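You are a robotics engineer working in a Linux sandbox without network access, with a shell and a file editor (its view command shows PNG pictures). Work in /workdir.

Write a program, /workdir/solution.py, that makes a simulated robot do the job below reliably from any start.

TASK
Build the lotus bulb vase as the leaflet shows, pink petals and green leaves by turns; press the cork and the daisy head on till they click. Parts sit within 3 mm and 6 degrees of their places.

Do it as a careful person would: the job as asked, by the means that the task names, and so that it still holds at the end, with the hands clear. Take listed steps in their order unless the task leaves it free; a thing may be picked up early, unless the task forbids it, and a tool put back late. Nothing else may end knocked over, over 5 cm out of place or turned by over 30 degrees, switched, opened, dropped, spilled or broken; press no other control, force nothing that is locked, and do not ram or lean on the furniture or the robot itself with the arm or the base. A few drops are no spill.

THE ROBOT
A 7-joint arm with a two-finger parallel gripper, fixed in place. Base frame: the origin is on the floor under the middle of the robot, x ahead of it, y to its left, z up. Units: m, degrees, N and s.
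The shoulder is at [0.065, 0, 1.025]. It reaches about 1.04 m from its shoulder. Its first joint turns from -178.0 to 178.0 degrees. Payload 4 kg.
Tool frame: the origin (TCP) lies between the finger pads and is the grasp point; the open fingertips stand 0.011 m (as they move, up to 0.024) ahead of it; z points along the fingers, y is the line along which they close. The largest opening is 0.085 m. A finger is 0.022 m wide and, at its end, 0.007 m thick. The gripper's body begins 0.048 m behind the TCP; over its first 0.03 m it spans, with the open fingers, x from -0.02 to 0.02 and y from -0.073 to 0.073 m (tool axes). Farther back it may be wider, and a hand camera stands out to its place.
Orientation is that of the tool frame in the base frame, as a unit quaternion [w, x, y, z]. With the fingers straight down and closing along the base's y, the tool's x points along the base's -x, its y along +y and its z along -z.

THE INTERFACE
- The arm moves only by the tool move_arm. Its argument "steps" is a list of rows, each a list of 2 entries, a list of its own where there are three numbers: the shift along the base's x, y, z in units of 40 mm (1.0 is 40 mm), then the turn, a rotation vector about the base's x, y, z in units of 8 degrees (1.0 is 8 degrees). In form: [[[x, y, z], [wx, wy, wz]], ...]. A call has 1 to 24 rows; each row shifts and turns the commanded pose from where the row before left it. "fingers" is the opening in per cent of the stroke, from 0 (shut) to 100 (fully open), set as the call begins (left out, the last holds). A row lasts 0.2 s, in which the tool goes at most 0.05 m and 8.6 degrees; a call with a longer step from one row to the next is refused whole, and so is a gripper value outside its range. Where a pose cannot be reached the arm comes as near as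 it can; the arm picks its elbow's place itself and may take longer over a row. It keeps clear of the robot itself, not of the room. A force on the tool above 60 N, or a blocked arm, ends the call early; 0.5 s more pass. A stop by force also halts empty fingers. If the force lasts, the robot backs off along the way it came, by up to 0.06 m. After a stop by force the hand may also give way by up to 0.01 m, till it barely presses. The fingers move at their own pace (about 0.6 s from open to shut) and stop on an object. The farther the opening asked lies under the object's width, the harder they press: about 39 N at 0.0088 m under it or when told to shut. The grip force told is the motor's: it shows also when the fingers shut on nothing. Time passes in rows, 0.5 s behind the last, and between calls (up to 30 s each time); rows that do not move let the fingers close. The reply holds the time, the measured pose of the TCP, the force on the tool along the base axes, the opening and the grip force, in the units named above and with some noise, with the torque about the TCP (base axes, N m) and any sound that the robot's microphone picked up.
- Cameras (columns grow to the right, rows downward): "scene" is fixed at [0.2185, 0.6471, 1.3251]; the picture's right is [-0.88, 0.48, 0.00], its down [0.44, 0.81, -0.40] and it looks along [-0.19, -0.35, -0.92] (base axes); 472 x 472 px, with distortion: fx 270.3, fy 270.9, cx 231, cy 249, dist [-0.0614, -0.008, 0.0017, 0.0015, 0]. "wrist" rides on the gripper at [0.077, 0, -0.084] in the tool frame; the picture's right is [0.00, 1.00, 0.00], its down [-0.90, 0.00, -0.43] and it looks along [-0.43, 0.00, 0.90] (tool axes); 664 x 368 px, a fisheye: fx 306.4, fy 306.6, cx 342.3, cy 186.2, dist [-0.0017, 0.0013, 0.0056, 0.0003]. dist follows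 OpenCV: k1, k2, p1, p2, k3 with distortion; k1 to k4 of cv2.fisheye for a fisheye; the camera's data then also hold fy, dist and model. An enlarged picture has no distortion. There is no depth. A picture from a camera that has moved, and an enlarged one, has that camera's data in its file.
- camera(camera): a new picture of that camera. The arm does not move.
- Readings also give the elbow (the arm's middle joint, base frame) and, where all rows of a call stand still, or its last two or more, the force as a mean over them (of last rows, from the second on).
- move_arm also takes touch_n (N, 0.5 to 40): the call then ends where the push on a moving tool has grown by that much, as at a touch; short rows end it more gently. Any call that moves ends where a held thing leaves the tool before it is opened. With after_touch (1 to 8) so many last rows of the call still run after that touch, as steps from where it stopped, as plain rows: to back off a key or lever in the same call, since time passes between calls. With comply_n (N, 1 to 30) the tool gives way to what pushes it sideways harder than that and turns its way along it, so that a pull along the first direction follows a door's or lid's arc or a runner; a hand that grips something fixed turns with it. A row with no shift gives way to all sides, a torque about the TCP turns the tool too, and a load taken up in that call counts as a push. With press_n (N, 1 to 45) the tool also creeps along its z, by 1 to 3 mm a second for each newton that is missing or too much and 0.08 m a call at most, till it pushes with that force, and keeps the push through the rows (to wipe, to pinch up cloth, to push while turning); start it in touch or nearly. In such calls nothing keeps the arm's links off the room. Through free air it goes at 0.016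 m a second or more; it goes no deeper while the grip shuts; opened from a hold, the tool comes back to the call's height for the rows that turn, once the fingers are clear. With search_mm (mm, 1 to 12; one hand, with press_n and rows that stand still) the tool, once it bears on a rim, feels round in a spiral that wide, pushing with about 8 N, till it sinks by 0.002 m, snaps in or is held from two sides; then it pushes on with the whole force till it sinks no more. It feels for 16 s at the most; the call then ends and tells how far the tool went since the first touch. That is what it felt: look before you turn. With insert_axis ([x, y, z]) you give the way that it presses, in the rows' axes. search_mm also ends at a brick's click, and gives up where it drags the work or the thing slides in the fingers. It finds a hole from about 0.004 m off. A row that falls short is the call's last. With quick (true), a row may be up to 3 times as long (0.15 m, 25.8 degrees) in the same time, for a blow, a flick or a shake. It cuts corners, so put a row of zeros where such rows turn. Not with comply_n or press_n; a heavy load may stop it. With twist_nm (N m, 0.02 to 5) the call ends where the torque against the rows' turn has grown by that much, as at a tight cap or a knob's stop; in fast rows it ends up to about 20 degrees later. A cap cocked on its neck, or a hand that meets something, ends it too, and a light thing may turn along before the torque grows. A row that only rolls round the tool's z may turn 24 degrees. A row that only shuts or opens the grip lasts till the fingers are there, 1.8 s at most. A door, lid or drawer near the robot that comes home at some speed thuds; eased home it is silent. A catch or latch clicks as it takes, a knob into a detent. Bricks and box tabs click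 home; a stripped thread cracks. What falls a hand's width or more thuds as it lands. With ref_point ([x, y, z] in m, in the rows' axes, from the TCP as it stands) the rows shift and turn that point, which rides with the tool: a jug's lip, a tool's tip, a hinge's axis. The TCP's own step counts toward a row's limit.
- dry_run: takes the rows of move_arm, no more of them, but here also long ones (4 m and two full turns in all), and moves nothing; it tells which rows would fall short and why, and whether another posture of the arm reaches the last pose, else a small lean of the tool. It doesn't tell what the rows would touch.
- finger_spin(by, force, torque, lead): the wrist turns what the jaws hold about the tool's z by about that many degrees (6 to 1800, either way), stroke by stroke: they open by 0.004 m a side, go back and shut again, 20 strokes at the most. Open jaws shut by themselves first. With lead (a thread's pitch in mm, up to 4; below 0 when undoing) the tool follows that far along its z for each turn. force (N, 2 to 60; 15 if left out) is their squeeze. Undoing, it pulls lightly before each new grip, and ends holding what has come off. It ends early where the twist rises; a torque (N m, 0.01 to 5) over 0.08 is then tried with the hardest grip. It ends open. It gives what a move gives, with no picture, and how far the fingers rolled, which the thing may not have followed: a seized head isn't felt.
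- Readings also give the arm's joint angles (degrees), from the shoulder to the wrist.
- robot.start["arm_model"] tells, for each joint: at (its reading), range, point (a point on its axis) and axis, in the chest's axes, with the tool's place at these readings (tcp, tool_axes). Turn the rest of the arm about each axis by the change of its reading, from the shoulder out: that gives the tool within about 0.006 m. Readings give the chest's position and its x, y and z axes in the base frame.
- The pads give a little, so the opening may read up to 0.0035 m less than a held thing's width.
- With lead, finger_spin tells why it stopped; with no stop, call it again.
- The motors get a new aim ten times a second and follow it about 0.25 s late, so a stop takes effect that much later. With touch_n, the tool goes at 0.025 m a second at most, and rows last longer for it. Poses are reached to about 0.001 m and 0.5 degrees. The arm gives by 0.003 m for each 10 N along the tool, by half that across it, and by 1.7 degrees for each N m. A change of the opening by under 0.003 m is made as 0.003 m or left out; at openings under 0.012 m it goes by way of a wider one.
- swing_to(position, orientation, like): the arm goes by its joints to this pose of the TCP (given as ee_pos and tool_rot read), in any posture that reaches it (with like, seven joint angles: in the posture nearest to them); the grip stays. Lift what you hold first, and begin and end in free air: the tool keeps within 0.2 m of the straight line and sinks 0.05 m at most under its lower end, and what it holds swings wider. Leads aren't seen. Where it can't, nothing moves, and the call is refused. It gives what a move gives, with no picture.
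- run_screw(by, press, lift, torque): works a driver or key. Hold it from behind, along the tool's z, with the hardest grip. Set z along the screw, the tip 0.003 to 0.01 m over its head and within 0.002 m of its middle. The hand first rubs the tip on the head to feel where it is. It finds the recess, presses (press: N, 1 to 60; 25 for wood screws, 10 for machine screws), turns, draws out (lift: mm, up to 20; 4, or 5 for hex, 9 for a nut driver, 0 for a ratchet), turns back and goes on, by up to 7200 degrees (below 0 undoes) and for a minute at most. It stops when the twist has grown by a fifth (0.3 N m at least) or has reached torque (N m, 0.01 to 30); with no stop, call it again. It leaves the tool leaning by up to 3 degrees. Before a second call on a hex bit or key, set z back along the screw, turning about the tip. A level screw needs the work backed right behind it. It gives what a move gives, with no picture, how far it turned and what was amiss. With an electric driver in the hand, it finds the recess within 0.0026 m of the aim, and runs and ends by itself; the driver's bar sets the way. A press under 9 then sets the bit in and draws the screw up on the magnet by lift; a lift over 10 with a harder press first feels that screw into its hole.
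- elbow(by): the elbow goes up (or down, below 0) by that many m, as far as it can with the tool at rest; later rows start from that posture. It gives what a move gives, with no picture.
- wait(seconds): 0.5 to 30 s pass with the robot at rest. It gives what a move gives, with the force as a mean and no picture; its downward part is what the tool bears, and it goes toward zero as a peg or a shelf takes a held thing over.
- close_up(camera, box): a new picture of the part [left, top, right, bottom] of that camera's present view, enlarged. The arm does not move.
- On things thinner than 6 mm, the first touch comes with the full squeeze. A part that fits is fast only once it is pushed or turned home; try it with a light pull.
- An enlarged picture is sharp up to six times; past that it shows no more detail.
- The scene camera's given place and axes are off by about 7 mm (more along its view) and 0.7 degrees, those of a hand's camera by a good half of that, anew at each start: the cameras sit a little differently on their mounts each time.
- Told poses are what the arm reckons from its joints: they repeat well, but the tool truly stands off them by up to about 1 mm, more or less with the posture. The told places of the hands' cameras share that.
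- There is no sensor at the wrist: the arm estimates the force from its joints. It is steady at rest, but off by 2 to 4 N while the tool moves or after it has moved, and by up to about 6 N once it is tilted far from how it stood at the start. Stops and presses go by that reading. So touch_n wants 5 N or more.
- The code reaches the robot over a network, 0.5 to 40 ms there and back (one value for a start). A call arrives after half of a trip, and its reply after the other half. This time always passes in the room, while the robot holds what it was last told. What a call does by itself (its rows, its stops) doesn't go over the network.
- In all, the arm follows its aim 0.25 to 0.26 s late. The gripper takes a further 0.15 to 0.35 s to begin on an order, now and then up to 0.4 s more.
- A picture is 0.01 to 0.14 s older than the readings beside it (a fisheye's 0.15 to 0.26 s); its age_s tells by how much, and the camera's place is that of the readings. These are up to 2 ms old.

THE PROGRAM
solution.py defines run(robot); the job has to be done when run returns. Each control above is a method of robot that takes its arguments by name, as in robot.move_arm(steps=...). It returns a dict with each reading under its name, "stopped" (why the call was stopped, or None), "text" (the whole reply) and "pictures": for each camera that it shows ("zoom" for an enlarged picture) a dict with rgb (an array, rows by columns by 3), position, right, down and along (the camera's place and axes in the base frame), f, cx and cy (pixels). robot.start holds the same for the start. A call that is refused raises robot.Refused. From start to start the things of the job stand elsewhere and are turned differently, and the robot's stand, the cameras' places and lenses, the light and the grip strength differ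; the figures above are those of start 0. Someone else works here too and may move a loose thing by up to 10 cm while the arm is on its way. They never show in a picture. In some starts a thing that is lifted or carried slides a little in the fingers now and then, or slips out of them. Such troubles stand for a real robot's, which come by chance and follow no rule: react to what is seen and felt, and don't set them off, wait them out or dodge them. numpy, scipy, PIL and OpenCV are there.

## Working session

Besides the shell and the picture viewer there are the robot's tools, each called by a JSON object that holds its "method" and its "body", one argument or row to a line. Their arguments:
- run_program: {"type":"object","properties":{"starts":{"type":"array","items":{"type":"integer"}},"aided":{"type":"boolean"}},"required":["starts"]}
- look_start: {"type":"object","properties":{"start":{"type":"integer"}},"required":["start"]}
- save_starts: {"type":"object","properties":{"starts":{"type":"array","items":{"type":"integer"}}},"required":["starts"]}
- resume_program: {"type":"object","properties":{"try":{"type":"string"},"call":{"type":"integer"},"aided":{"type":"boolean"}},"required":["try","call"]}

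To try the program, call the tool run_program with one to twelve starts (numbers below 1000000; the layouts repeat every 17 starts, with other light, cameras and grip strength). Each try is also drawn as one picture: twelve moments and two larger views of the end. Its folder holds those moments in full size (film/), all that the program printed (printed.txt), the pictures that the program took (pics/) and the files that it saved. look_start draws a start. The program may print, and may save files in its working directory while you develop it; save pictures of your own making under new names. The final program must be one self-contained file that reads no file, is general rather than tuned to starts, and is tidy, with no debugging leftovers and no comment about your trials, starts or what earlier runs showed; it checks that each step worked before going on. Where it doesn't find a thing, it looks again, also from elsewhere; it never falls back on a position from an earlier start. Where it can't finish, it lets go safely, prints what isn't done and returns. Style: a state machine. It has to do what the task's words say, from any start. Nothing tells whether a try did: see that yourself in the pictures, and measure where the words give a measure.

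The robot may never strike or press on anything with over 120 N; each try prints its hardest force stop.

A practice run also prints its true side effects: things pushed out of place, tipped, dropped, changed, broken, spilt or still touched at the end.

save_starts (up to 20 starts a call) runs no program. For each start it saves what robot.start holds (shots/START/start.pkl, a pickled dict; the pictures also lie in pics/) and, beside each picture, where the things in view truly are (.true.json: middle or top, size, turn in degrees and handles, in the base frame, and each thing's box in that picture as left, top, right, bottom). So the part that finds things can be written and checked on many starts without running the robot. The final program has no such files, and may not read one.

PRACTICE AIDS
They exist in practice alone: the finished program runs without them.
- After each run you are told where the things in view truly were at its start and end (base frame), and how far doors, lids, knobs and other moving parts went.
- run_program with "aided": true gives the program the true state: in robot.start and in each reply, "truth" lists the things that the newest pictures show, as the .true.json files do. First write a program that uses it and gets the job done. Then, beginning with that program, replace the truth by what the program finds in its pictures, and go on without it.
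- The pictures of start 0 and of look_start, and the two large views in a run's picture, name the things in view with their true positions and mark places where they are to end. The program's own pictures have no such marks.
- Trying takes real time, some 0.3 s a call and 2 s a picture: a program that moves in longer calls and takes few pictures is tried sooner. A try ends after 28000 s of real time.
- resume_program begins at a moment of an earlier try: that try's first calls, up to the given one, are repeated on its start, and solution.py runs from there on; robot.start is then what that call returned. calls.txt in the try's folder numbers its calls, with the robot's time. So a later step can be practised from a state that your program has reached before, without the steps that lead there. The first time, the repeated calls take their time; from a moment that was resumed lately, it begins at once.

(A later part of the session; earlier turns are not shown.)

```bash
cd /workdir; sed -n 420,470p src/70_job.py; cat src/65_lookout.py; cat dev/log.py dev/hooks.py dev/drop.py
```

```text
    def put_down(self):
        """Sets the held part down in a free spot, however it sits in the fingers."""
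        self.bring(self.planner.landing(self.part, self.held))
        self.touch_down()
        return self.stand_back

    def touch_down(self):
        self.arm.follow([shifted(self.arm.aim, (self.scene.table - self.arm.aim[2, 3]) * UP)], step=2 * MM, touch_n=6)
        self.let_go()

    def stand_back(self):
        """Takes the empty hand out of the way, to look for the part again."""
        arm, part = self.arm, self.part
        if self.held is not None:
            part.pose, self.held = self.scene.dropped(part.shape, arm.pose @ self.held), None
        arm.grip(arm.opening + 8 * MM)
        arm.follow([along(arm.aim, -0.03)], step=0.006)
        arm.grip(max(arm.opening, 0.04))
        part.forget()
        return self.locate

    def give_up(self):
        """Sets down what the hand still holds."""
        if self.holding():
            with suppress(Setback):
                self.bring(self.planner.landing(self.part, self.held))
            self.touch_down()
        return self.leave


def run(robot):
    job = Job(robot)
    state = job.survey
    while state is not None:
        try:
            state = state()
        except Exception as trouble:  # whatever goes wrong, the hand has to end clear and empty
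            state = job.recover(state, trouble)
    missing = [part.name for part in job.waiting()]
    print("Not done: " + ", ".join(missing) + "." if missing else "The vase is built.")


# ----------------------------------------------------------------------------------- lookout

class Match(namedtuple("Match", "merit support pose")):
    """A fitted pose, how well colours and edges agree with it roughly, and the share of its outline that is met exactly."""

    @property
    def score(self):
        return self.merit + 0.5 * self.support

    @property
    def convincing(self):
        return self.score > 0.72 and self.support > 0.37

    @property
    def certain(self):
        return self.merit > Lookout.SURE and self.support > 0.8


class Lookout:
    """Takes the camera about to find things, and keeps the scene up to date."""
    SURE, FAINT = 0.72, 0.42  # merits
    PRESENT = 0.55  # the score that is enough for a part that is expected there

    def __init__(self, planner):
        self.planner, self.arm, self.camera, self.scene = planner, planner.arm, planner.camera, planner.scene
        self.white = None

    def perch(self, bearing):
        """A high pose of the hand that overlooks the table."""
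        return frame(hand_turn(bearing, tipped(bearing + 180, 30)), self.arm.shoulder + 0.47 * heading(bearing) + 0.095 * UP)

    def overview(self, bearing):
        self.planner.travel(self.perch(bearing))
        self.arm.rest()
        return self.camera.wide()

    def view(self, points, radius, distance, slant, avoid=(), skip=()):
        points = np.reshape(points, (-1, 3))
        self.planner.travel(self.planner.viewpoint(points, distance, slant, avoid, skip))
        self.arm.rest()
        return self.camera.zoom(points.mean(0), radius)

    def find_disc(self):
        """Sweeps the table until the disc shows; returns the overview that has it."""
        heights = self.arm.shoulder[2] - np.arange(0.16, 0.34, 0.015)
        for bearing in (45, 15, 75, -15, 105):
            wide = self.overview(bearing)
            pose = self.disc_in(wide, self.arm.shoulder + 0.58 * heading(bearing), heights, 0.03)
            if pose is not None:
                self.set_disc(pose)
                self.white = np.median(wide.sample(wide.project(place(pose, circle(35 * MM, 0, 5 * MM)[0]))), 0)
                return wide
        raise Setback("the disc is nowhere to be seen")

    def disc_in(self, wide, around, heights, leeway):
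        """The disc's pose, if it shows in an overview just taken, with its top within `leeway` of one of the heights."""
        rough = spot_disc(wide, around, 0.32, heights).pose
        if rough is None:
            return None
        close = self.camera.zoom(origin(rough), 0.11)
        merit, pose = spot_disc(close, origin(rough), 0.13, rough[2, 3] + np.arange(-leeway, leeway + MM, 0.006))
        if merit < 1.3:
            return None
        return fit(DISC, pose, [close], (5, 5, 0.1 + leeway / 4 / MM, 0.01, 0.01, 3), reaches=(5, 3, 1.5, 1))[0]

    def set_disc(self, pose):
        self.scene.disc.pose, self.scene.table = pose, pose[2, 3] - Disc.THICKNESS

    def find_fixtures(self, overviews):
        scene = self.scene
        scene.leaflet.pose = spot_leaflet(overviews, scene, self.white, self.arm.shoulder).pose
        for board, sighting in zip(scene.boards, spot_boards(overviews, scene, self.white)):
            board.pose = sighting.pose

    def calibrate(self):
        """Looks at the disc from all round, which tells where the camera sits and where the disc is.

        The farthest slot becomes the first, a petal's, since the hand has more room to lean with a petal.
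        """
        disc, shots, sightings = self.scene.disc, [], []
        for _ in range(5):
            shot = self.view(origin(disc.pose), 0.09, 0.25, 33, [shot.eye for shot in shots], (disc,))
            merit, rough = spot_disc(shot, origin(disc.pose), 0.11, disc.pose[2, 3] + np.arange(-0.012, 0.013, 0.006))
            if merit < 1.3:
                raise Setback("the disc is not where it was")
            shots.append(shot)
            sightings.append(fit(DISC, DISC.twin(rough, disc.pose), [shot], (5, 5, 6, 3, 3, 3), reaches=(4, 3, 1.5, 0.5, 0.3))[0])
        pose = self.camera.calibrate(shots, sightings)
        self.set_disc(DISC.twin(pose, yawed(azimuth(origin(pose) - self.arm.shoulder))))

    def survey(self):
        scene = self.scene
        overviews = [self.find_disc()]
        bearing = azimuth(origin(scene.disc.pose) - self.arm.shoulder)
        overviews += [self.overview(bearing + aside) for aside in (22, -25)]
        self.find_fixtures(overviews)
        self.calibrate()
        self.find_fixtures(overviews)
        sticks, trimmings = (board.pose for board in scene.boards)
        shots = [self.view(place(sticks, 0.03 * UP), 0.15, 0.36, 25)]
        shots.append(self.view(place(sticks, 0.03 * UP), 0.15, 0.36, 25, [shots[0].eye]))
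        shots += [self.view(place(trimmings, [x, y, 0.01]), 0.15, 0.36, 15)
                  for x, y in ((-0.08, -0.08), (0.08, -0.08), (0.08, 0.14), (-0.08, 0.14))]
        self.enter(shots)

    def enter(self, shots):
        """Gives the parts the best sightings in these pictures as their places, and doubtful ones as leads."""
        scene = self.scene
        sketches = [Sketch(shot, scene, self.white) for shot in shots]
        for large in (True, False):
            missing = {part.shape: part for part in scene.parts if part.pose is None and (part.shape is BULB) == large}
            found = [(merit, shape, pose) for shape, part in missing.items() for sketch in sketches
                     for merit, pose in sketch.sightings(part) if merit > self.FAINT]
            for merit, shape, pose in sorted(found, key=first, reverse=True):
                taken = any(length(shape.middle(pose) - other.shape.middle(other.pose)) < 0.012
                            for other in scene.parts if other.pose is not None)
                unplaced = [part for part in scene.parts if part.shape is shape and part.pose is None and part.last is None]
                if unplaced and not taken:
                    unplaced[0].pose, unplaced[0].last = (pose, None) if merit > self.SURE else (None, pose)

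    def search(self, part, guesses):
        """Looks for a part where it is guessed to be, and then ever farther over the table."""
        around = part.shape.middle(guesses[0]) if guesses else origin(self.scene.disc.pose)
        studied = np.zeros((0, 3))
        for lead in chain([guesses] if guesses else [], self.leads(part, around)):
            middle = part.shape.middle(lead[0])
            if (length(studied - middle) > 0.025).all():
                studied = np.r_[studied, [middle]]
                if self.study(part, lead):
                    if length(part.shape.middle(part.pose) - middle) > 0.02:
                        self.study(part, [part.pose])
                    return
        raise Lost(f"the {part.name} is nowhere to be seen")

    def leads(self, part, around):
        """Sweeps the table outwards from a point, and yields what looks somewhat like the part."""
        scene = self.scene
        grid = np.r_[around[:2], scene.table + 0.015] + 0.17 * np.array(list(product(range(-4, 5), range(-4, 5), [0])))
        reach = length((grid - self.arm.shoulder)[:, :2])
        spots = grid[(reach > 0.28) & (reach < 0.95) & (length(grid - origin(scene.disc.pose)) < 0.55)]
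        visits = sorted(product(spots, (15, 32)), key=lambda visit: length(visit[0] - around) + visit[1] / 100)
        for spot, slant in visits[:40]:
            with suppress(Setback):
                sketch = Sketch(self.view(spot, 0.14, 0.34, slant), scene, self.white)
                yield from ([pose] for merit, pose in sorted(sketch.sightings(part), key=first)[:-3:-1] if merit > self.FAINT)

    def study(self, part, guesses):
        """Looks at a spot from three sides, and fits the part there however it may lie or lean."""
        scene, shape = self.scene, part.shape
        middle, points, shots = shape.middle(guesses[0]), place(guesses[0], shape.balls[:, :3]), []
        for _ in range(3):
            with suppress(Setback):
                shots.append(self.view(points, 0.075, 0.25, 28, [shot.eye for shot in shots], (part,)))
        if len(shots) < 2:
            return False
        sketches = [Sketch(shot, scene, self.white) for shot in shots]
        guesses = guesses + [pose for sketch in sketches for _, pose in sketch.sightings(part, middle, 0.06)]
        slack, reaches = (4, 4, 4, 8, 8, 10), (5, 4, 3, 2, 1.5, 1, 0.7)
        best = self.match(part, shots, guesses, slack, reaches=reaches)
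        if not best.certain:
            others = (stick_poses(sketches, part, middle) if isinstance(shape, Stick) else
                      tumbled_poses(sketches, part, shape.middle(best.pose)))
            best = self.match(part, shots, [best.pose] + others, slack, reaches=reaches)
        if best.convincing:
            part.pose = scene.settled(shape, best.pose)
        return best.convincing

    def confirm(self, part):
        """Measures a loose part anew from close by; False if it is not there."""
        middle = part.shape.middle(part.pose)
        self.arm.rest()
        shot = self.camera.zoom(middle, part.shape.extent() + 0.015)
        slack, about = (2, 2, 0.4, 1, 1, 3), frame(origin=middle)
        best = self.match(part, [shot], [part.pose], slack, about)
        if not best.certain:
            others = [pose for _, pose in Sketch(shot, self.scene, self.white, middle).sightings(part, middle)]
            best = self.match(part, [shot], [part.pose] + others, slack, about)
        if best.convincing:
            part.pose = self.scene.settled(part.shape, best.pose)
        return best.convincing

    def measure(self, part, guesses, slack):
        """Fits a part from where the hand is."""
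        shot = self.camera.zoom(part.shape.middle(guesses[0]), part.shape.extent() + 0.008)
        return self.match(part, [shot], guesses, slack)

    def measure_base(self, base, point):
        """Fits the disc by its free slots, or a board by its edges and then its slots; either may have been nudged."""
        screen, mouths = self.scene.screen(base), self.scene.free_mouths(base)
        shot = self.camera.zoom(point, 0.07 if base is self.scene.disc else 0.11)
        best = Sighting(1.0, base.pose)

        def search(shape, steps, slack, reaches):
            found = Sighting(0.0, best.pose)
            for x, y in sorted(product(steps, repeat=2), key=length):
                pose, support = fit(shape, shifted(best.pose, [x * MM, y * MM, 0]), [shot], slack, screen=screen, reaches=reaches)
                found = Sighting(support, pose) if support > found.merit + 0.05 else found
                if found.merit > 0.8:
                    break
            return found

        if base is not self.scene.disc:
            best = search(base.shape, (-8, 0, 8), (5, 5, 0.1, 0.01, 0.01, 2), (6, 4, 2, 1))
        if mouths and len(shot.outline(Slots(mouths), best.pose, screen)[0]) >= 15:
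            steps = range(-12, 13, 4) if base is self.scene.disc else [0]
            best = search(Slots(mouths), steps, (2, 2, 0.3, 0.1, 0.1, 1), (3, 2, 1, 0.5, 0.3))
        return best

    def measure_held(self, part, held):
        """How a part sits in the fingers: as it was taken unless the pictures show that it slid or turned."""
        arm, start = self.arm, self.arm.aim
        box = self.camera.box(part.shape.middle(arm.pose @ held), part.shape.extent() + 0.008)
        arm.follow([shifted(start, 5 * MM * (start[:3, 1] - axis_of(start)) + 5 * MM * UP)], step=4 * MM)
        echo = self.camera.enlarge(box)
        arm.follow([start], step=4 * MM)
        shot = self.camera.enlarge(box)
        shot.echoes.append(echo.image)
        twist = np.r_[0, 0, 0, 12 * np.abs(axis_of(held))] * isinstance(part.shape, Stick)
        best = self.match(part, [shot], [arm.pose @ held], twist + (2, 0.4, 0.15, 1, 1 if twist.any() else 3, 3), arm.pose)
        if not best.certain:
            pivot = frame(origin=(fingertip(arm.opening) - 8 * MM) * UP)
            slides = [pivot @ frame(turn([0, 1, 0], angle), [x * MM, 0, z * MM]) @ inverse(pivot) for angle in (0, -7, 7, -15, 15)
                      for x, z in ((0, 0), (0, 4), (0, -4), (4, 0), (-4, 0), (0, 8))]
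            guesses = [held @ yawed(angle) for angle in part.shape.spins] + [slide @ held for slide in slides]
            slid = self.match(part, [shot], [arm.pose @ guess for guess in guesses], twist + (3, 0.4, 3, 1, 6, 4), arm.pose)
            best = slid if slid.score > best.score + 0.1 else best
        return best

    def match(self, part, shots, guesses, slack, about=None, reaches=(3, 2, 1, 0.5, 0.3)):
        """Fits a part to pictures, trying one guess after another until it shows well."""
        scene = self.scene
        sketches = [Sketch(shot, scene, self.white, part.shape.middle(guesses[0])) for shot in shots]
        screen, best = scene.screen(part), Match(0.0, 0.0, guesses[0])
        for guess in guesses:
            shape = scene.showing(part.shape, guess)
            pose, support = fit(shape, guess, shots, slack, about, screen, reaches)
            merit = np.mean([sketch.merits(shape, pose, scene.table, screen=screen)[0] for sketch in sketches])
            if Match(merit, support, pose).score > best.score + 0.04:
                best = Match(merit, support, pose)
            if best.certain:
                break
        return best

import time as _time, re as _re, functools as _ft
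_LOG = open('log.txt', 'w'); _J = [None]; _C = [0]
def L(*a):
    print(*a, file=_LOG, flush=True)
class _Spy:
    def __init__(s, r): s.r = r
    def __getattr__(s, k):
        f = getattr(s.r, k)
        if k in ('start', 'Refused'): return f
        def g(**kw):
            _C[0] += 1
            r = f(**kw)
            if k == 'move_arm':
                opts = {a: b for a, b in kw.items() if a not in ('steps', 'insert_axis')}
                extra = [l for l in r['text'].split('\n') if not _re.match(r'(time|ee_pos|tool_rot|ft_force|torque|grip_width|grasp_force|joint angles|elbow|chest|joints allow|mean force|stopped)', l)]
                if r['stopped'] or extra or set(opts) - {'fingers'} or r['grasp_force'] > 5 and opts or abs(r['ft_force'][2]) > 8:
                    L('     #%d' % _C[0], len(kw['steps']), opts, 'z%.1f' % (r['ee_pos'][2] * 1000), 'F', r['ft_force'], 'w%.1f' % (r['grip_width'] * 1000), r['grasp_force'], '|', (r['stopped'] or '').split(';')[0], '|', ' '.join(extra)[:260])
            return r
        return g
def _wrap(cls, name, post):
    f = getattr(cls, name)
    @_ft.wraps(f)
    def g(self, *a, **k):
        r = f(self, *a, **k); post(self, r, *a, **k); return r
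    setattr(cls, name, g)
def _d(a, b):
    m = inverse(a) @ b
    return '%s mm %s deg' % (np.round(origin(m) * 1000, 2), np.round(np.degrees(turn_of(m[:3, :3])), 1))
_last = [None]
_wrap(Camera, 'enlarge', lambda s, r, *a, **k: _last.__setitem__(0, r))
def _post_measure(s, r, part, guesses, *a, **k):
    L('   measure', part.name, '%.2f/%.2f' % (r.merit, r.support), _d(guesses[0], r.pose), 'shot', _last[0].n); overlay(_last[0], [(part.shape, r.pose)], part.name.replace(' ', ''))
_wrap(Lookout, 'measure', _post_measure)
def _post_held(s, r, part, held):
    _post_measure(s, r, part, [s.arm.pose @ held]); pickle.dump((part.name, held, inverse(s.arm.pose) @ r.pose), open('held%03d.pkl' % _last[0].n, 'wb'))
_wrap(Lookout, 'measure_held', _post_held)
_conf0 = Lookout.confirm
def _conf(s, part):
    old = part.shape.middle(part.pose); r = _conf0(s, part)
    L('   confirm', part.name, r, '%.2f/%.2f' % _M[0][:2], '%s tilt %.1f moved %s' % (np.round(part.shape.middle(part.pose) * 1000, 1), tilt_of(part.pose), np.round((part.shape.middle(part.pose) - old) * 1000, 1)), 'shot', _last[0].n)
    overlay(_last[0], [(part.shape, part.pose)], 'c_' + part.name.replace(' ', ''))
    return r
Lookout.confirm = _conf
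_M = [None, None]
_wrap(Lookout, 'match', lambda s, r, part, shots, *a, **k: (_M.__setitem__(0, r), _M.__setitem__(1, shots)))
def _post_study(s, r, part, guesses):
    m = _M[0]
    L('   study', part.name, r, '%.2f/%.2f' % m[:2], np.round(part.shape.middle(m.pose) * 1000, 1), 'axis az %.0f tilt %.1f' % (azimuth(axis_of(m.pose)), tilt_of(m.pose)), 'x tilt %.1f' % between(m.pose[:3, 0], UP), 'sunk %.1f' % (s.scene.sunk(part.shape, m.pose) * 1000), 'from', np.round(part.shape.middle(guesses[0]) * 1000), 'shots', [q.n for q in _M[1]], 'cpu %.0f' % _time.process_time())
    for q in _M[1]: overlay(q, [(part.shape, m.pose)], 's_' + part.name.replace(' ', ''))
_wrap(Lookout, 'study', _post_study)
_wrap(Lookout, 'enter', lambda s, r, *a: L('   missing', [p.name for p in s.scene.parts if p.pose is None]))
_wrap(Planner, 'plan', lambda s, r, part, *a, **k: L('   plan w%.0f cost %.2f lean %.0f->%.0f roll %.0f->%.0f final %s' % (r.grip.width * 1000, r.grip.cost, -1 if r.hand is None else between(-axis_of(r.hand), UP), between(-axis_of(r.release), UP), s.arm.posture(r.release if r.hand is None else r.hand)[4], s.arm.posture(r.release)[4], (r.berth.base.name, r.berth.seat)), np.round(origin(r.grip.hand) * 1000, 1), 'pitch %.0f' % between(-axis_of(r.grip.hand), UP), 'open %.0f' % (r.opening * 1000), 'cpu %.0f' % _time.process_time()))
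_fit0 = fit
def fit(shape, guess, *a, **k):
    r = _fit0(shape, guess, *a, **k)
    if isinstance(shape, Slots): L('   disc %.2f' % r[1], _d(guess, r[0]), 'shot', _last[0].n)
    return r
def _state(job):
    sc = job.scene; things = [sc.disc, sc.leaflet] + sc.boards + sc.parts
    return dict(things=[{k: v for k, v in vars(t).items() if k != 'shape'} for t in things], table=sc.table, mount=job.camera.mount, white=job.lookout.white,
                seated={sc.parts.index(p): s.seat for p, s in job.seated.items()}, shoulder=job.arm.shoulder, links=job.arm.links, aim=job.arm.aim, n=_N[0], call=_C[0], lens=job.camera.lens)
def _restore(job, d):
    sc = job.scene
    for t, v in zip([sc.disc, sc.leaflet] + sc.boards + sc.parts, d['things']):
        vars(t).update(v)
        if t.last is not None and t.last.shape == (3,): t.last = frame(origin=t.last) if t.pose is None else None
    sc.table = d['table']; job.camera.mount = d['mount']; job.lookout.white = d['white']; job.seated = {}
    for i, s in d['seated'].items(): job.seated[sc.parts[i]] = next(b for b in job.free_seats(sc.parts[i].name) if b.seat == s)
    job.arm.aim = d['aim']; _N[0] = d['n']; _C[0] = d['call'] + 2
def _logged(name):
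    f = getattr(Job, name)
    @_ft.wraps(f)
    def g(self, *a):
        L('%s %s #%d cpu %.0f' % (name.upper(), self.part.name if self.part else '', _C[0], _time.process_time()), *a[1:])
        if name == 'recover':
            print(_C[0], end=' ')
            if not isinstance(a[1], Setback): import traceback; print(''.join(traceback.format_exception(a[1])[-4:]))
        if name in ('choose', 'locate'):
            d = _state(self); d['lens'] = dict(d['lens'], rgb=np.zeros(d['lens']['rgb'].shape[:2] + (0,))); pickle.dump(d, open('ck%03d.pkl' % _C[0], 'wb'))
            if len(self.seated) >= globals().get('STOP_AFTER', 99): return None
        if name in ('release', 'recover') and self.plan is not None and self.held is not None: L('   short %.2f' % (self.offset()[2] * 1000))
        _J[0] = self
        r = f(self, *a)
        if name == 'check': L('   off', _d(self.part.shape.twin(self.nearest_seat(self.part.pose).pose, self.part.pose), self.part.pose))
        return r
    setattr(Job, name, g)
for _n in 'survey choose locate approach grasp carry set_down insert press straighten release check leave recover back_out stand_back give_up find_disc drag centre put_down'.split():
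    if hasattr(Job, _n): _logged(_n)
_run0 = run
def run(robot):
    if 'CHECKPOINTS' in globals():
        import base64; at = np.array(robot.wait(seconds=.5)['ee_pos'])
        d = min((pickle.loads(base64.b64decode(c)) for c in CHECKPOINTS), key=lambda d: length(origin(d['aim']) - at))
        globals()['STOP_AFTER'] = len(d['seated']) + MORE; _C[0] = 0
        def _ainit(s, r):
            s.robot = r; s.clicked = False; s.shoulder = d['shoulder']; s.links = d['links']; s.take(r.wait(seconds=.5)); s.aim = s.pose
        def _cinit(s, arm): s.arm = arm; s.lens = d['lens']
        Arm.__init__ = _ainit; Camera.__init__ = _cinit
        def _survey(self): _restore(self, d); return self.choose
        Job.survey = _survey
    _run0(_Spy(robot)); print('calls', _C[0], 'shots', _N[0], 'cpu %.0f' % _time.process_time())

_ta0 = Job.try_again
def _ta(self, force, by=(0, 0), rock=0.0):
    if rock: L('   rock', rock)
    return _ta0(self, force, by, rock)
Job.try_again = _ta
_follow0 = Arm.follow
def _follow(self, poses, **k):
    r = _follow0(self, poses, **k); j = _J[0]
    if 'touch_n' in k and j and j.held is not None and j.plan.berth.entry:
        L('       at', np.round(j.offset() * 1000, 1), 'aim', np.round(origin(inverse(j.target()) @ poses[-1] @ j.held)[:2] * 1000, 1))
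    return r
Arm.follow = _follow


# ---- dev hooks
import pickle, sys
np.set_printoptions(precision=2, suppress=True, linewidth=200)
_N = [0]
def _plain(o):
    return dict(rgb=o.rgb, fisheye=o.fisheye, focal=o.focal, centre=o.centre, hand=o.hand, opening=o.opening, mount=o.camera.mount,
                lens={k: v for k, v in o.camera.lens.items()} if o.fisheye else None)
_init = Shot.__init__
def _new(self, camera, picture):
    _init(self, camera, picture); _N[0] += 1; self.n = _N[0]
    d = _plain(self); d['rgb'] = cv2.imencode('.png', self.rgb)[1]
    if d['lens']: d['lens']['rgb'] = d['lens']['rgb'].shape
    pickle.dump(d, open('shot%03d.pkl' % self.n, 'wb'))
Shot.__init__ = _new
def overlay(shot, items, name):
    im = shot.rgb[:, :, ::-1].copy()
    for shape, pose in items:
        for u in shot.project(place(pose, shot.outline(shape, pose)[0])):
            cv2.circle(im, tuple(np.round(u * 16).astype(int).tolist()), 14, (255, 255, 0), -1, cv2.LINE_AA, 4)
    cv2.imwrite('o%03d_%s.jpg' % (shot.n, name), im)

# ---- injected drops
import random
_rng = random.Random(); _when = {}; _done = set()
_send0 = Arm.send
def _send(self, rows, **o):
    j = _J[0]
    if j and j.held is not None and j.part.name in DROP and j.part not in _done and o.get('touch_n', 9) == 9 and 'fingers' not in o and j.holding():
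        if not _when: _rng.seed(int(abs(origin(j.scene.disc.pose)).sum() * 1e7))
        n = _when.setdefault(j.part, _rng.randint(4, 55))
        if n >= len(rows): _when[j.part] -= len(rows)
        else:
            _done.add(j.part)
            if n: _send0(self, rows[:n])
            L('   DROP at', np.round(j.part.shape.middle(self.pose @ j.held) * 1000))
            _send0(self, (rows[n:] + [STILL] * 4)[:4], fingers=min(100., 100 * (self.opening + .012) / STROKE))
            _send0(self, [STILL] * 3, fingers=100 * (j.plan.grip.width - j.SQUEEZE) / STROKE)
            self.stopped = None if self.opening > j.plan.grip.width - .004 else 'injected'; return
    _send0(self, rows, **o)
Arm.send = _send
_give0 = Job.give_up
def _give(self):
    _give0(self)
    if not isinstance(self.part.shape, Stick): return self.leave
    print('GAVE UP', self.part.name, _C[0]); self.part.pose = self.part.pose if self.part.pose is not None else self.part.last
    self.seated[self.part] = self.free_seats(self.part.name)[0]._replace(base=self.scene.ground); return self.choose
Job.give_up = _give
_rec0 = Job.recover
def _rec(self, state, trouble):
    self.setbacks[self.part] += 1 + 10 * isinstance(trouble, Lost)
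    import io, contextlib
    if not isinstance(trouble, Setback): return _rec0(self, state, trouble)
    with contextlib.redirect_stdout(io.StringIO()): return _rec0(self, state, trouble)
Job.recover = _rec
```

```bash
cd /workdir; cat src/50_scene.py; sed -n 1,130p src/30_camera.py
```

```text
# ------------------------------------------------------------------------------------- scene

class Thing:
    """Something on the table; while its place is unknown `pose` is None, and `last` is where it may be."""

    def __init__(self, name, shape, pose=None):
        self.name, self.shape, self.pose, self.last = name, shape, pose, None

    def forget(self):
        if self.pose is not None:
            self.pose, self.last = None, self.pose

    def balls(self):
        return place_balls(self.pose, self.shape.balls)

    def solids(self):
        return [planes @ inverse(self.pose) for planes in self.shape.solids]


def depth_in(planes, points):
    """How far points are outside a convex solid; below zero they are inside it."""
    return (points @ planes[:, :3].T + planes[:, 3]).max(-1)


class Scene:
    """The table and everything known to be on it."""
    NEAR = 0.02

    def __init__(self, table):
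        self.table, self.ground = table, Thing("table", Shape(), frame())
        self.disc, self.leaflet = Thing("disc", DISC), Thing("leaflet", Leaflet())
        self.boards = [Thing("petal board", PETAL_BOARD), Thing("trimmings board", TRIMMINGS_BOARD)]
        self.parts = [Thing(name, shape) for name, shape in
                      [("large ring", LARGE_RING), ("bulb", BULB), ("small ring", SMALL_RING), ("cork", CORK)] +
                      4 * [("petal", PETAL)] + 4 * [("leaf", LEAF)] + [("stem", STEM), ("daisy", DAISY)]]

    def known(self, skip=()):
        return [thing for thing in [self.disc, self.leaflet] + self.boards + self.parts
                if thing.pose is not None and thing not in skip]

    def floor(self, points):
        """The height of the table, board, holder or disc under each point."""
        height = np.full(points.shape[:-1], self.table)
        for thing in self.known([self.leaflet]):
            for planes in thing.solids():
                over = depth_in(planes[:-1], points) < 0
                height = np.where(over, np.maximum(height, -planes[-1, 3]), height)
        return height

    def sunk(self, shape, pose):
        """How far the shape reaches into what is under it."""
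        balls = place_balls(pose, shape.balls)
        return (self.floor(balls[:, :3]) + balls[:, 3] - balls[:, 2]).max()

    def dropped(self, shape, pose):
        """The pose moved up or down until the shape rests on what is under it."""
        return shifted(pose, UP * self.sunk(shape, pose))

    def laid(self, shape, pose):
        """The pose turned and lowered into the nearest way of resting on a level floor."""
        middle = frame(origin=shape.middle(pose))
        ups = np.array([resting(0, tilt, twist + angle)[2] for tilt, twist, sunk in shape.rests if not sunk for angle in shape.turns])
        up = pose[:3, :3] @ ups[(ups @ pose[2, :3]).argmax()]
        return self.dropped(shape, middle @ frame(swing(up, UP)) @ inverse(middle) @ pose)

    def settled(self, shape, pose):
        """The pose made to rest exactly on what is under it, if it nearly does so."""
        laid = self.laid(shape, pose)
        return laid if gap(laid, pose)[1] < 4 and length(shape.middle(laid) - shape.middle(pose)) < 2.5 * MM else pose

    def room_for(self, part, pose):
        """The gap between a part at this pose and the nearest other part."""
        balls = place_balls(pose, part.shape.balls)
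        others = np.concatenate([thing.balls() for thing in self.known([part])])
        return np.min(length(balls[:, None, :3] - others[:, :3]) - balls[:, 3:] - others[:, 3], initial=self.NEAR)

    def showing(self, shape, pose):
        """The shape without the part of it that stands in a slot."""
        sunk = round(self.sunk(shape, pose) / MM)
        return shape.above(sunk if sunk > 3 and tilt_of(pose) < 35 else 0)

    def free_mouths(self, base):
        """The slots of a thing that no part stands in or lies on."""
        taken = np.concatenate([thing.balls() for thing in self.known()] + [np.zeros((0, 4))])[:, :3]
        return [mouth for mouth in base.shape.mouths if (length(taken - place(base.pose, origin(mouth))) > 6 * MM).all()]

    def screen(self, *skip):
        """A test for which points the other things hide from an eye."""
        balls = np.concatenate([thing.balls() for thing in self.known(skip)] + [np.zeros((0, 4))])
        balls[:, 3] = np.maximum(balls[:, 3] + 0.5 * MM, 3 * MM)
        solids = [planes for thing in self.known(skip + (self.leaflet,)) for planes in thing.solids()]

        def hidden(points, eye):
            sight, middles = unit(points - eye), balls[:, :3] - eye
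            ahead = sight @ middles.T
            crossed = (middles ** 2).sum(1) - ahead ** 2 < balls[:, 3] ** 2
            behind = (crossed & (ahead > 0) & (ahead < length(points - eye)[:, None] + balls[:, 3] - 2 * MM)).any(1)
            for planes, back in product(solids, (0, 5 * MM, 12 * MM)):
                behind |= depth_in(planes, points - back * sight) < -0.5 * MM
            return behind
        return hidden

    def claims(self, path, part):
        """Whether a line of sight ends on the leaflet, on the bulb or on another part of the same kind."""
        for thing in self.known([part]):
            if thing is self.leaflet and depth_in(thing.solids()[0], path).min() < -Leaflet.MARGIN:
                return True
            if thing.shape in (BULB, part.shape):
                balls = thing.balls()
                if (length(path[:, None] - balls[:, :3]) - np.maximum(balls[:, 3], 4 * MM)).min() < 0:
                    return True
        return False

    def gaps(self, hands, opening, skip=(), load=np.zeros((0, 4))):
        """For each hand pose, the gap from the hand and its load to the table and to each thing."""
        body = np.r_[beads(hand_dots(opening), 0), load]
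        points = body[:, :3] @ hands[:, :3, :3].transpose(0, 2, 1) + origin(hands)[:, None]
        radii = np.broadcast_to(body[:, 3], points.shape[:2])
        columns = [(points[..., 2] - radii).min(1) - self.table]
        for thing in self.known(skip):
            nearest = np.full(len(hands), self.NEAR)
            for planes in thing.solids():
                low = points[..., 2] - radii < self.NEAR - planes[-1, 3]
                np.minimum.at(nearest, np.nonzero(low)[0], depth_in(planes, points[low]) - radii[low])
            if len(thing.shape.balls):
                nearest = np.minimum(nearest, self.ball_gaps(thing.balls(), hands, opening, load))
            columns.append(nearest)
        return np.stack(columns, 1)

    def ball_gaps(self, balls, hands, opening, load):
        middle = balls[:, :3].mean(0)
        balls = np.r_[[[*middle, (length(balls[:, :3] - middle) + balls[:, 3]).max()]], balls]
        local = np.concatenate([(balls[:, :3] - origin(hands)[:, None]) @ hands[:, :3, :3],
                                np.broadcast_to(balls[:, 3:], (len(hands), len(balls), 1))], 2)

        def gaps(some):
            nearest = box_gaps(some, opening).min(-1)
            if len(load):
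                nearest = np.minimum(nearest, (length(some[..., None, :3] - load[:, :3]) - load[:, 3]).min(-1) - some[..., 3])
            return nearest

        nearest = np.full(len(hands), self.NEAR)
        close = np.nonzero(gaps(local[:, 0]) < self.NEAR)[0]
        for start in range(0, len(close), 100):
            nearest[close[start:start + 100]] = gaps(local[close[start:start + 100], 1:]).min(1)
        return nearest


# ------------------------------------------------------------------------------------ camera

NOMINAL_MOUNT = frame(np.stack([[0, 1, 0], unit([-0.9026, 0, -0.4305]), unit([-0.4305, 0, 0.9026])], 1),
                      [0.0767, 0.0, -0.0846])


class Camera:
    """The hand camera.  Its place on the hand is refined by `calibrate`."""

    def __init__(self, arm):
        self.arm = arm
        self.mount = NOMINAL_MOUNT
        self.lens = arm.robot.start["pictures"]["wrist"]

    def pixels(self, points):
        """Fisheye pixels of points given in the camera's axes."""
        radius = np.maximum(length(points[..., :2]), 1e-9)
        angle = np.arctan2(radius, points[..., 2])
        bent = angle * np.polyval(list(self.lens["dist"][::-1]) + [1], angle ** 2)
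        return self.lens["f"] * points[..., :2] * (bent / radius)[..., None] + [self.lens["cx"], self.lens["cy"]]

    def wide(self):
        return Shot(self, self.arm.robot.camera(camera="wrist")["pictures"]["wrist"])

    def box(self, point, radius):
        """The square of the present view that holds what lies within `radius` of a point."""
        seen = place(inverse(self.arm.pose @ self.mount), point)
        height, width = self.lens["rgb"].shape[:2]
        half = int(np.clip(self.lens["f"] * np.arctan(radius / length(seen)), 45, height // 2))
        u, v = np.clip(self.pixels(seen), half, [width - half, height - half]).astype(int).tolist()
        return [u - half, v - half, u + half, v + half]

    def enlarge(self, box):
        return Shot(self, self.arm.robot.close_up(camera="wrist", box=box)["pictures"]["zoom"])

    def zoom(self, point, radius):
        return self.enlarge(self.box(point, radius))

    def calibrate(self, shots, sightings):
        """Finds the mount with which all sightings of one level thing agree; returns the thing's pose."""
        seen = [inverse(shot.pose) @ pose for shot, pose in zip(shots, sightings)]

        def unpack(x):
            return NOMINAL_MOUNT @ frame(spin(x[3:6]), x[:3]), frame(spin(x[9] * UP), x[6:9])

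        def misfit(x):
            mount, thing = unpack(x)
            misses = [inverse(thing) @ shot.hand @ mount @ pose for shot, pose in zip(shots, seen)]
            return np.concatenate([np.r_[origin(m), 0.08 * turn_of(m[:3, :3])] for m in misses] + [0.02 * x[:3]]) / MM

        guess = np.r_[np.zeros(6), origin(sightings[0]), np.radians(azimuth(sightings[0][:3, 0]))]
        result = least_squares(misfit, guess, loss="soft_l1", f_scale=0.4, x_scale=MM)
        if np.std(result.fun) > 0.6:
            raise Setback("the views of the disc disagree")
        self.mount, thing = unpack(result.x)
        return thing


class Shot:
    """One picture, with the hand's pose and opening at the time.

    `echoes` are the same cut-out taken with the hand elsewhere: only what rides with the hand has edges in all of them.
    """

    def __init__(self, camera, picture):
        self.camera = camera
        self.rgb = np.asarray(picture["rgb"])
        self.image = cv2.GaussianBlur(self.rgb.astype(np.float32), (0, 0), 0.9)
        self.size = np.array(self.rgb.shape[1::-1])
        self.fisheye = picture.get("model") == "fisheye"
        self.focal, self.centre = picture["f"], np.array([picture["cx"], picture["cy"]])
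        told = np.stack([picture["right"], picture["down"], picture["along"]], 1)
        self.hand = frame(spin(turn_of(told @ NOMINAL_MOUNT[:3, :3].T)), origin(camera.arm.pose))
        self.opening, self.mask, self.echoes = camera.arm.opening, None, []

    @property
    def pose(self):
        return self.hand @ self.camera.mount

    @property
    def eye(self):
        return origin(self.pose)

    def project(self, points):
        seen = place(inverse(self.pose), points)
        if self.fisheye:
            return self.camera.pixels(seen)
        return self.focal * seen[..., :2] / np.maximum(seen[..., 2:], 1e-4) + self.centre

    def ray(self, pixels):
        flat = (np.asarray(pixels, float) - self.centre) / self.focal
        if self.fisheye:
            angle = np.maximum(length(flat), 1e-9)[..., None]
            flat = flat * np.tan(np.minimum(angle, 1.5)) / angle
        return unit(np.concatenate([flat, np.ones_like(flat[..., :1])], -1) @ self.pose[:3, :3].T)

    def at_height(self, pixels, height):
        ray = self.ray(pixels)
        return self.eye + ray * (height - self.eye[2]) / np.minimum(ray[..., 2:], -1e-3)

    def scale(self, point):
        """Pixels per metre at a point."""
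        return self.focal / length(point - self.eye)

    def sample(self, pixels, image=None):
        image = self.image if image is None else image
        flat = pixels.reshape(-1, 2).astype(np.float32)
        grid = np.pad(flat, ((0, -len(flat) % 512), (0, 0))).reshape(-1, 512, 2)
        values = cv2.remap(image, grid, None, cv2.INTER_LINEAR, borderMode=cv2.BORDER_REPLICATE)
        return values.reshape((-1,) + image.shape[2:])[:len(flat)].reshape(pixels.shape[:-1] + image.shape[2:])

    def sees(self, points, margin=0.7 * MM):
        """Which points are inside the picture and not behind the fingers."""
        pixels = self.project(points)
        middles, halves = hand_boxes(self.opening)
        near = middles[:, 2] > -0.08
        eye = origin(self.camera.mount)
        ray = (place(inverse(self.hand), points) - eye)[:, None] + 1e-12
        low = (middles[near] - halves[near] - margin - eye) / ray
        high = (middles[near] + halves[near] + margin - eye) / ray
        enter, leave = np.minimum(low, high).max(2), np.maximum(low, high).min(2)
        hidden = ((enter < leave) & (enter < 1) & (leave > 0)).any(1)
        return ~hidden & (pixels > 4).all(1) & (pixels < self.size - 5).all(1)

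    def unhidden(self):
        """A picture that is 1 where the view passes the fingers, and 0 on them and at the rim."""
        if self.mask is None:
            pixels = np.moveaxis(np.mgrid[2:self.size[1]:6, 2:self.size[0]:6][::-1], 0, -1)
```

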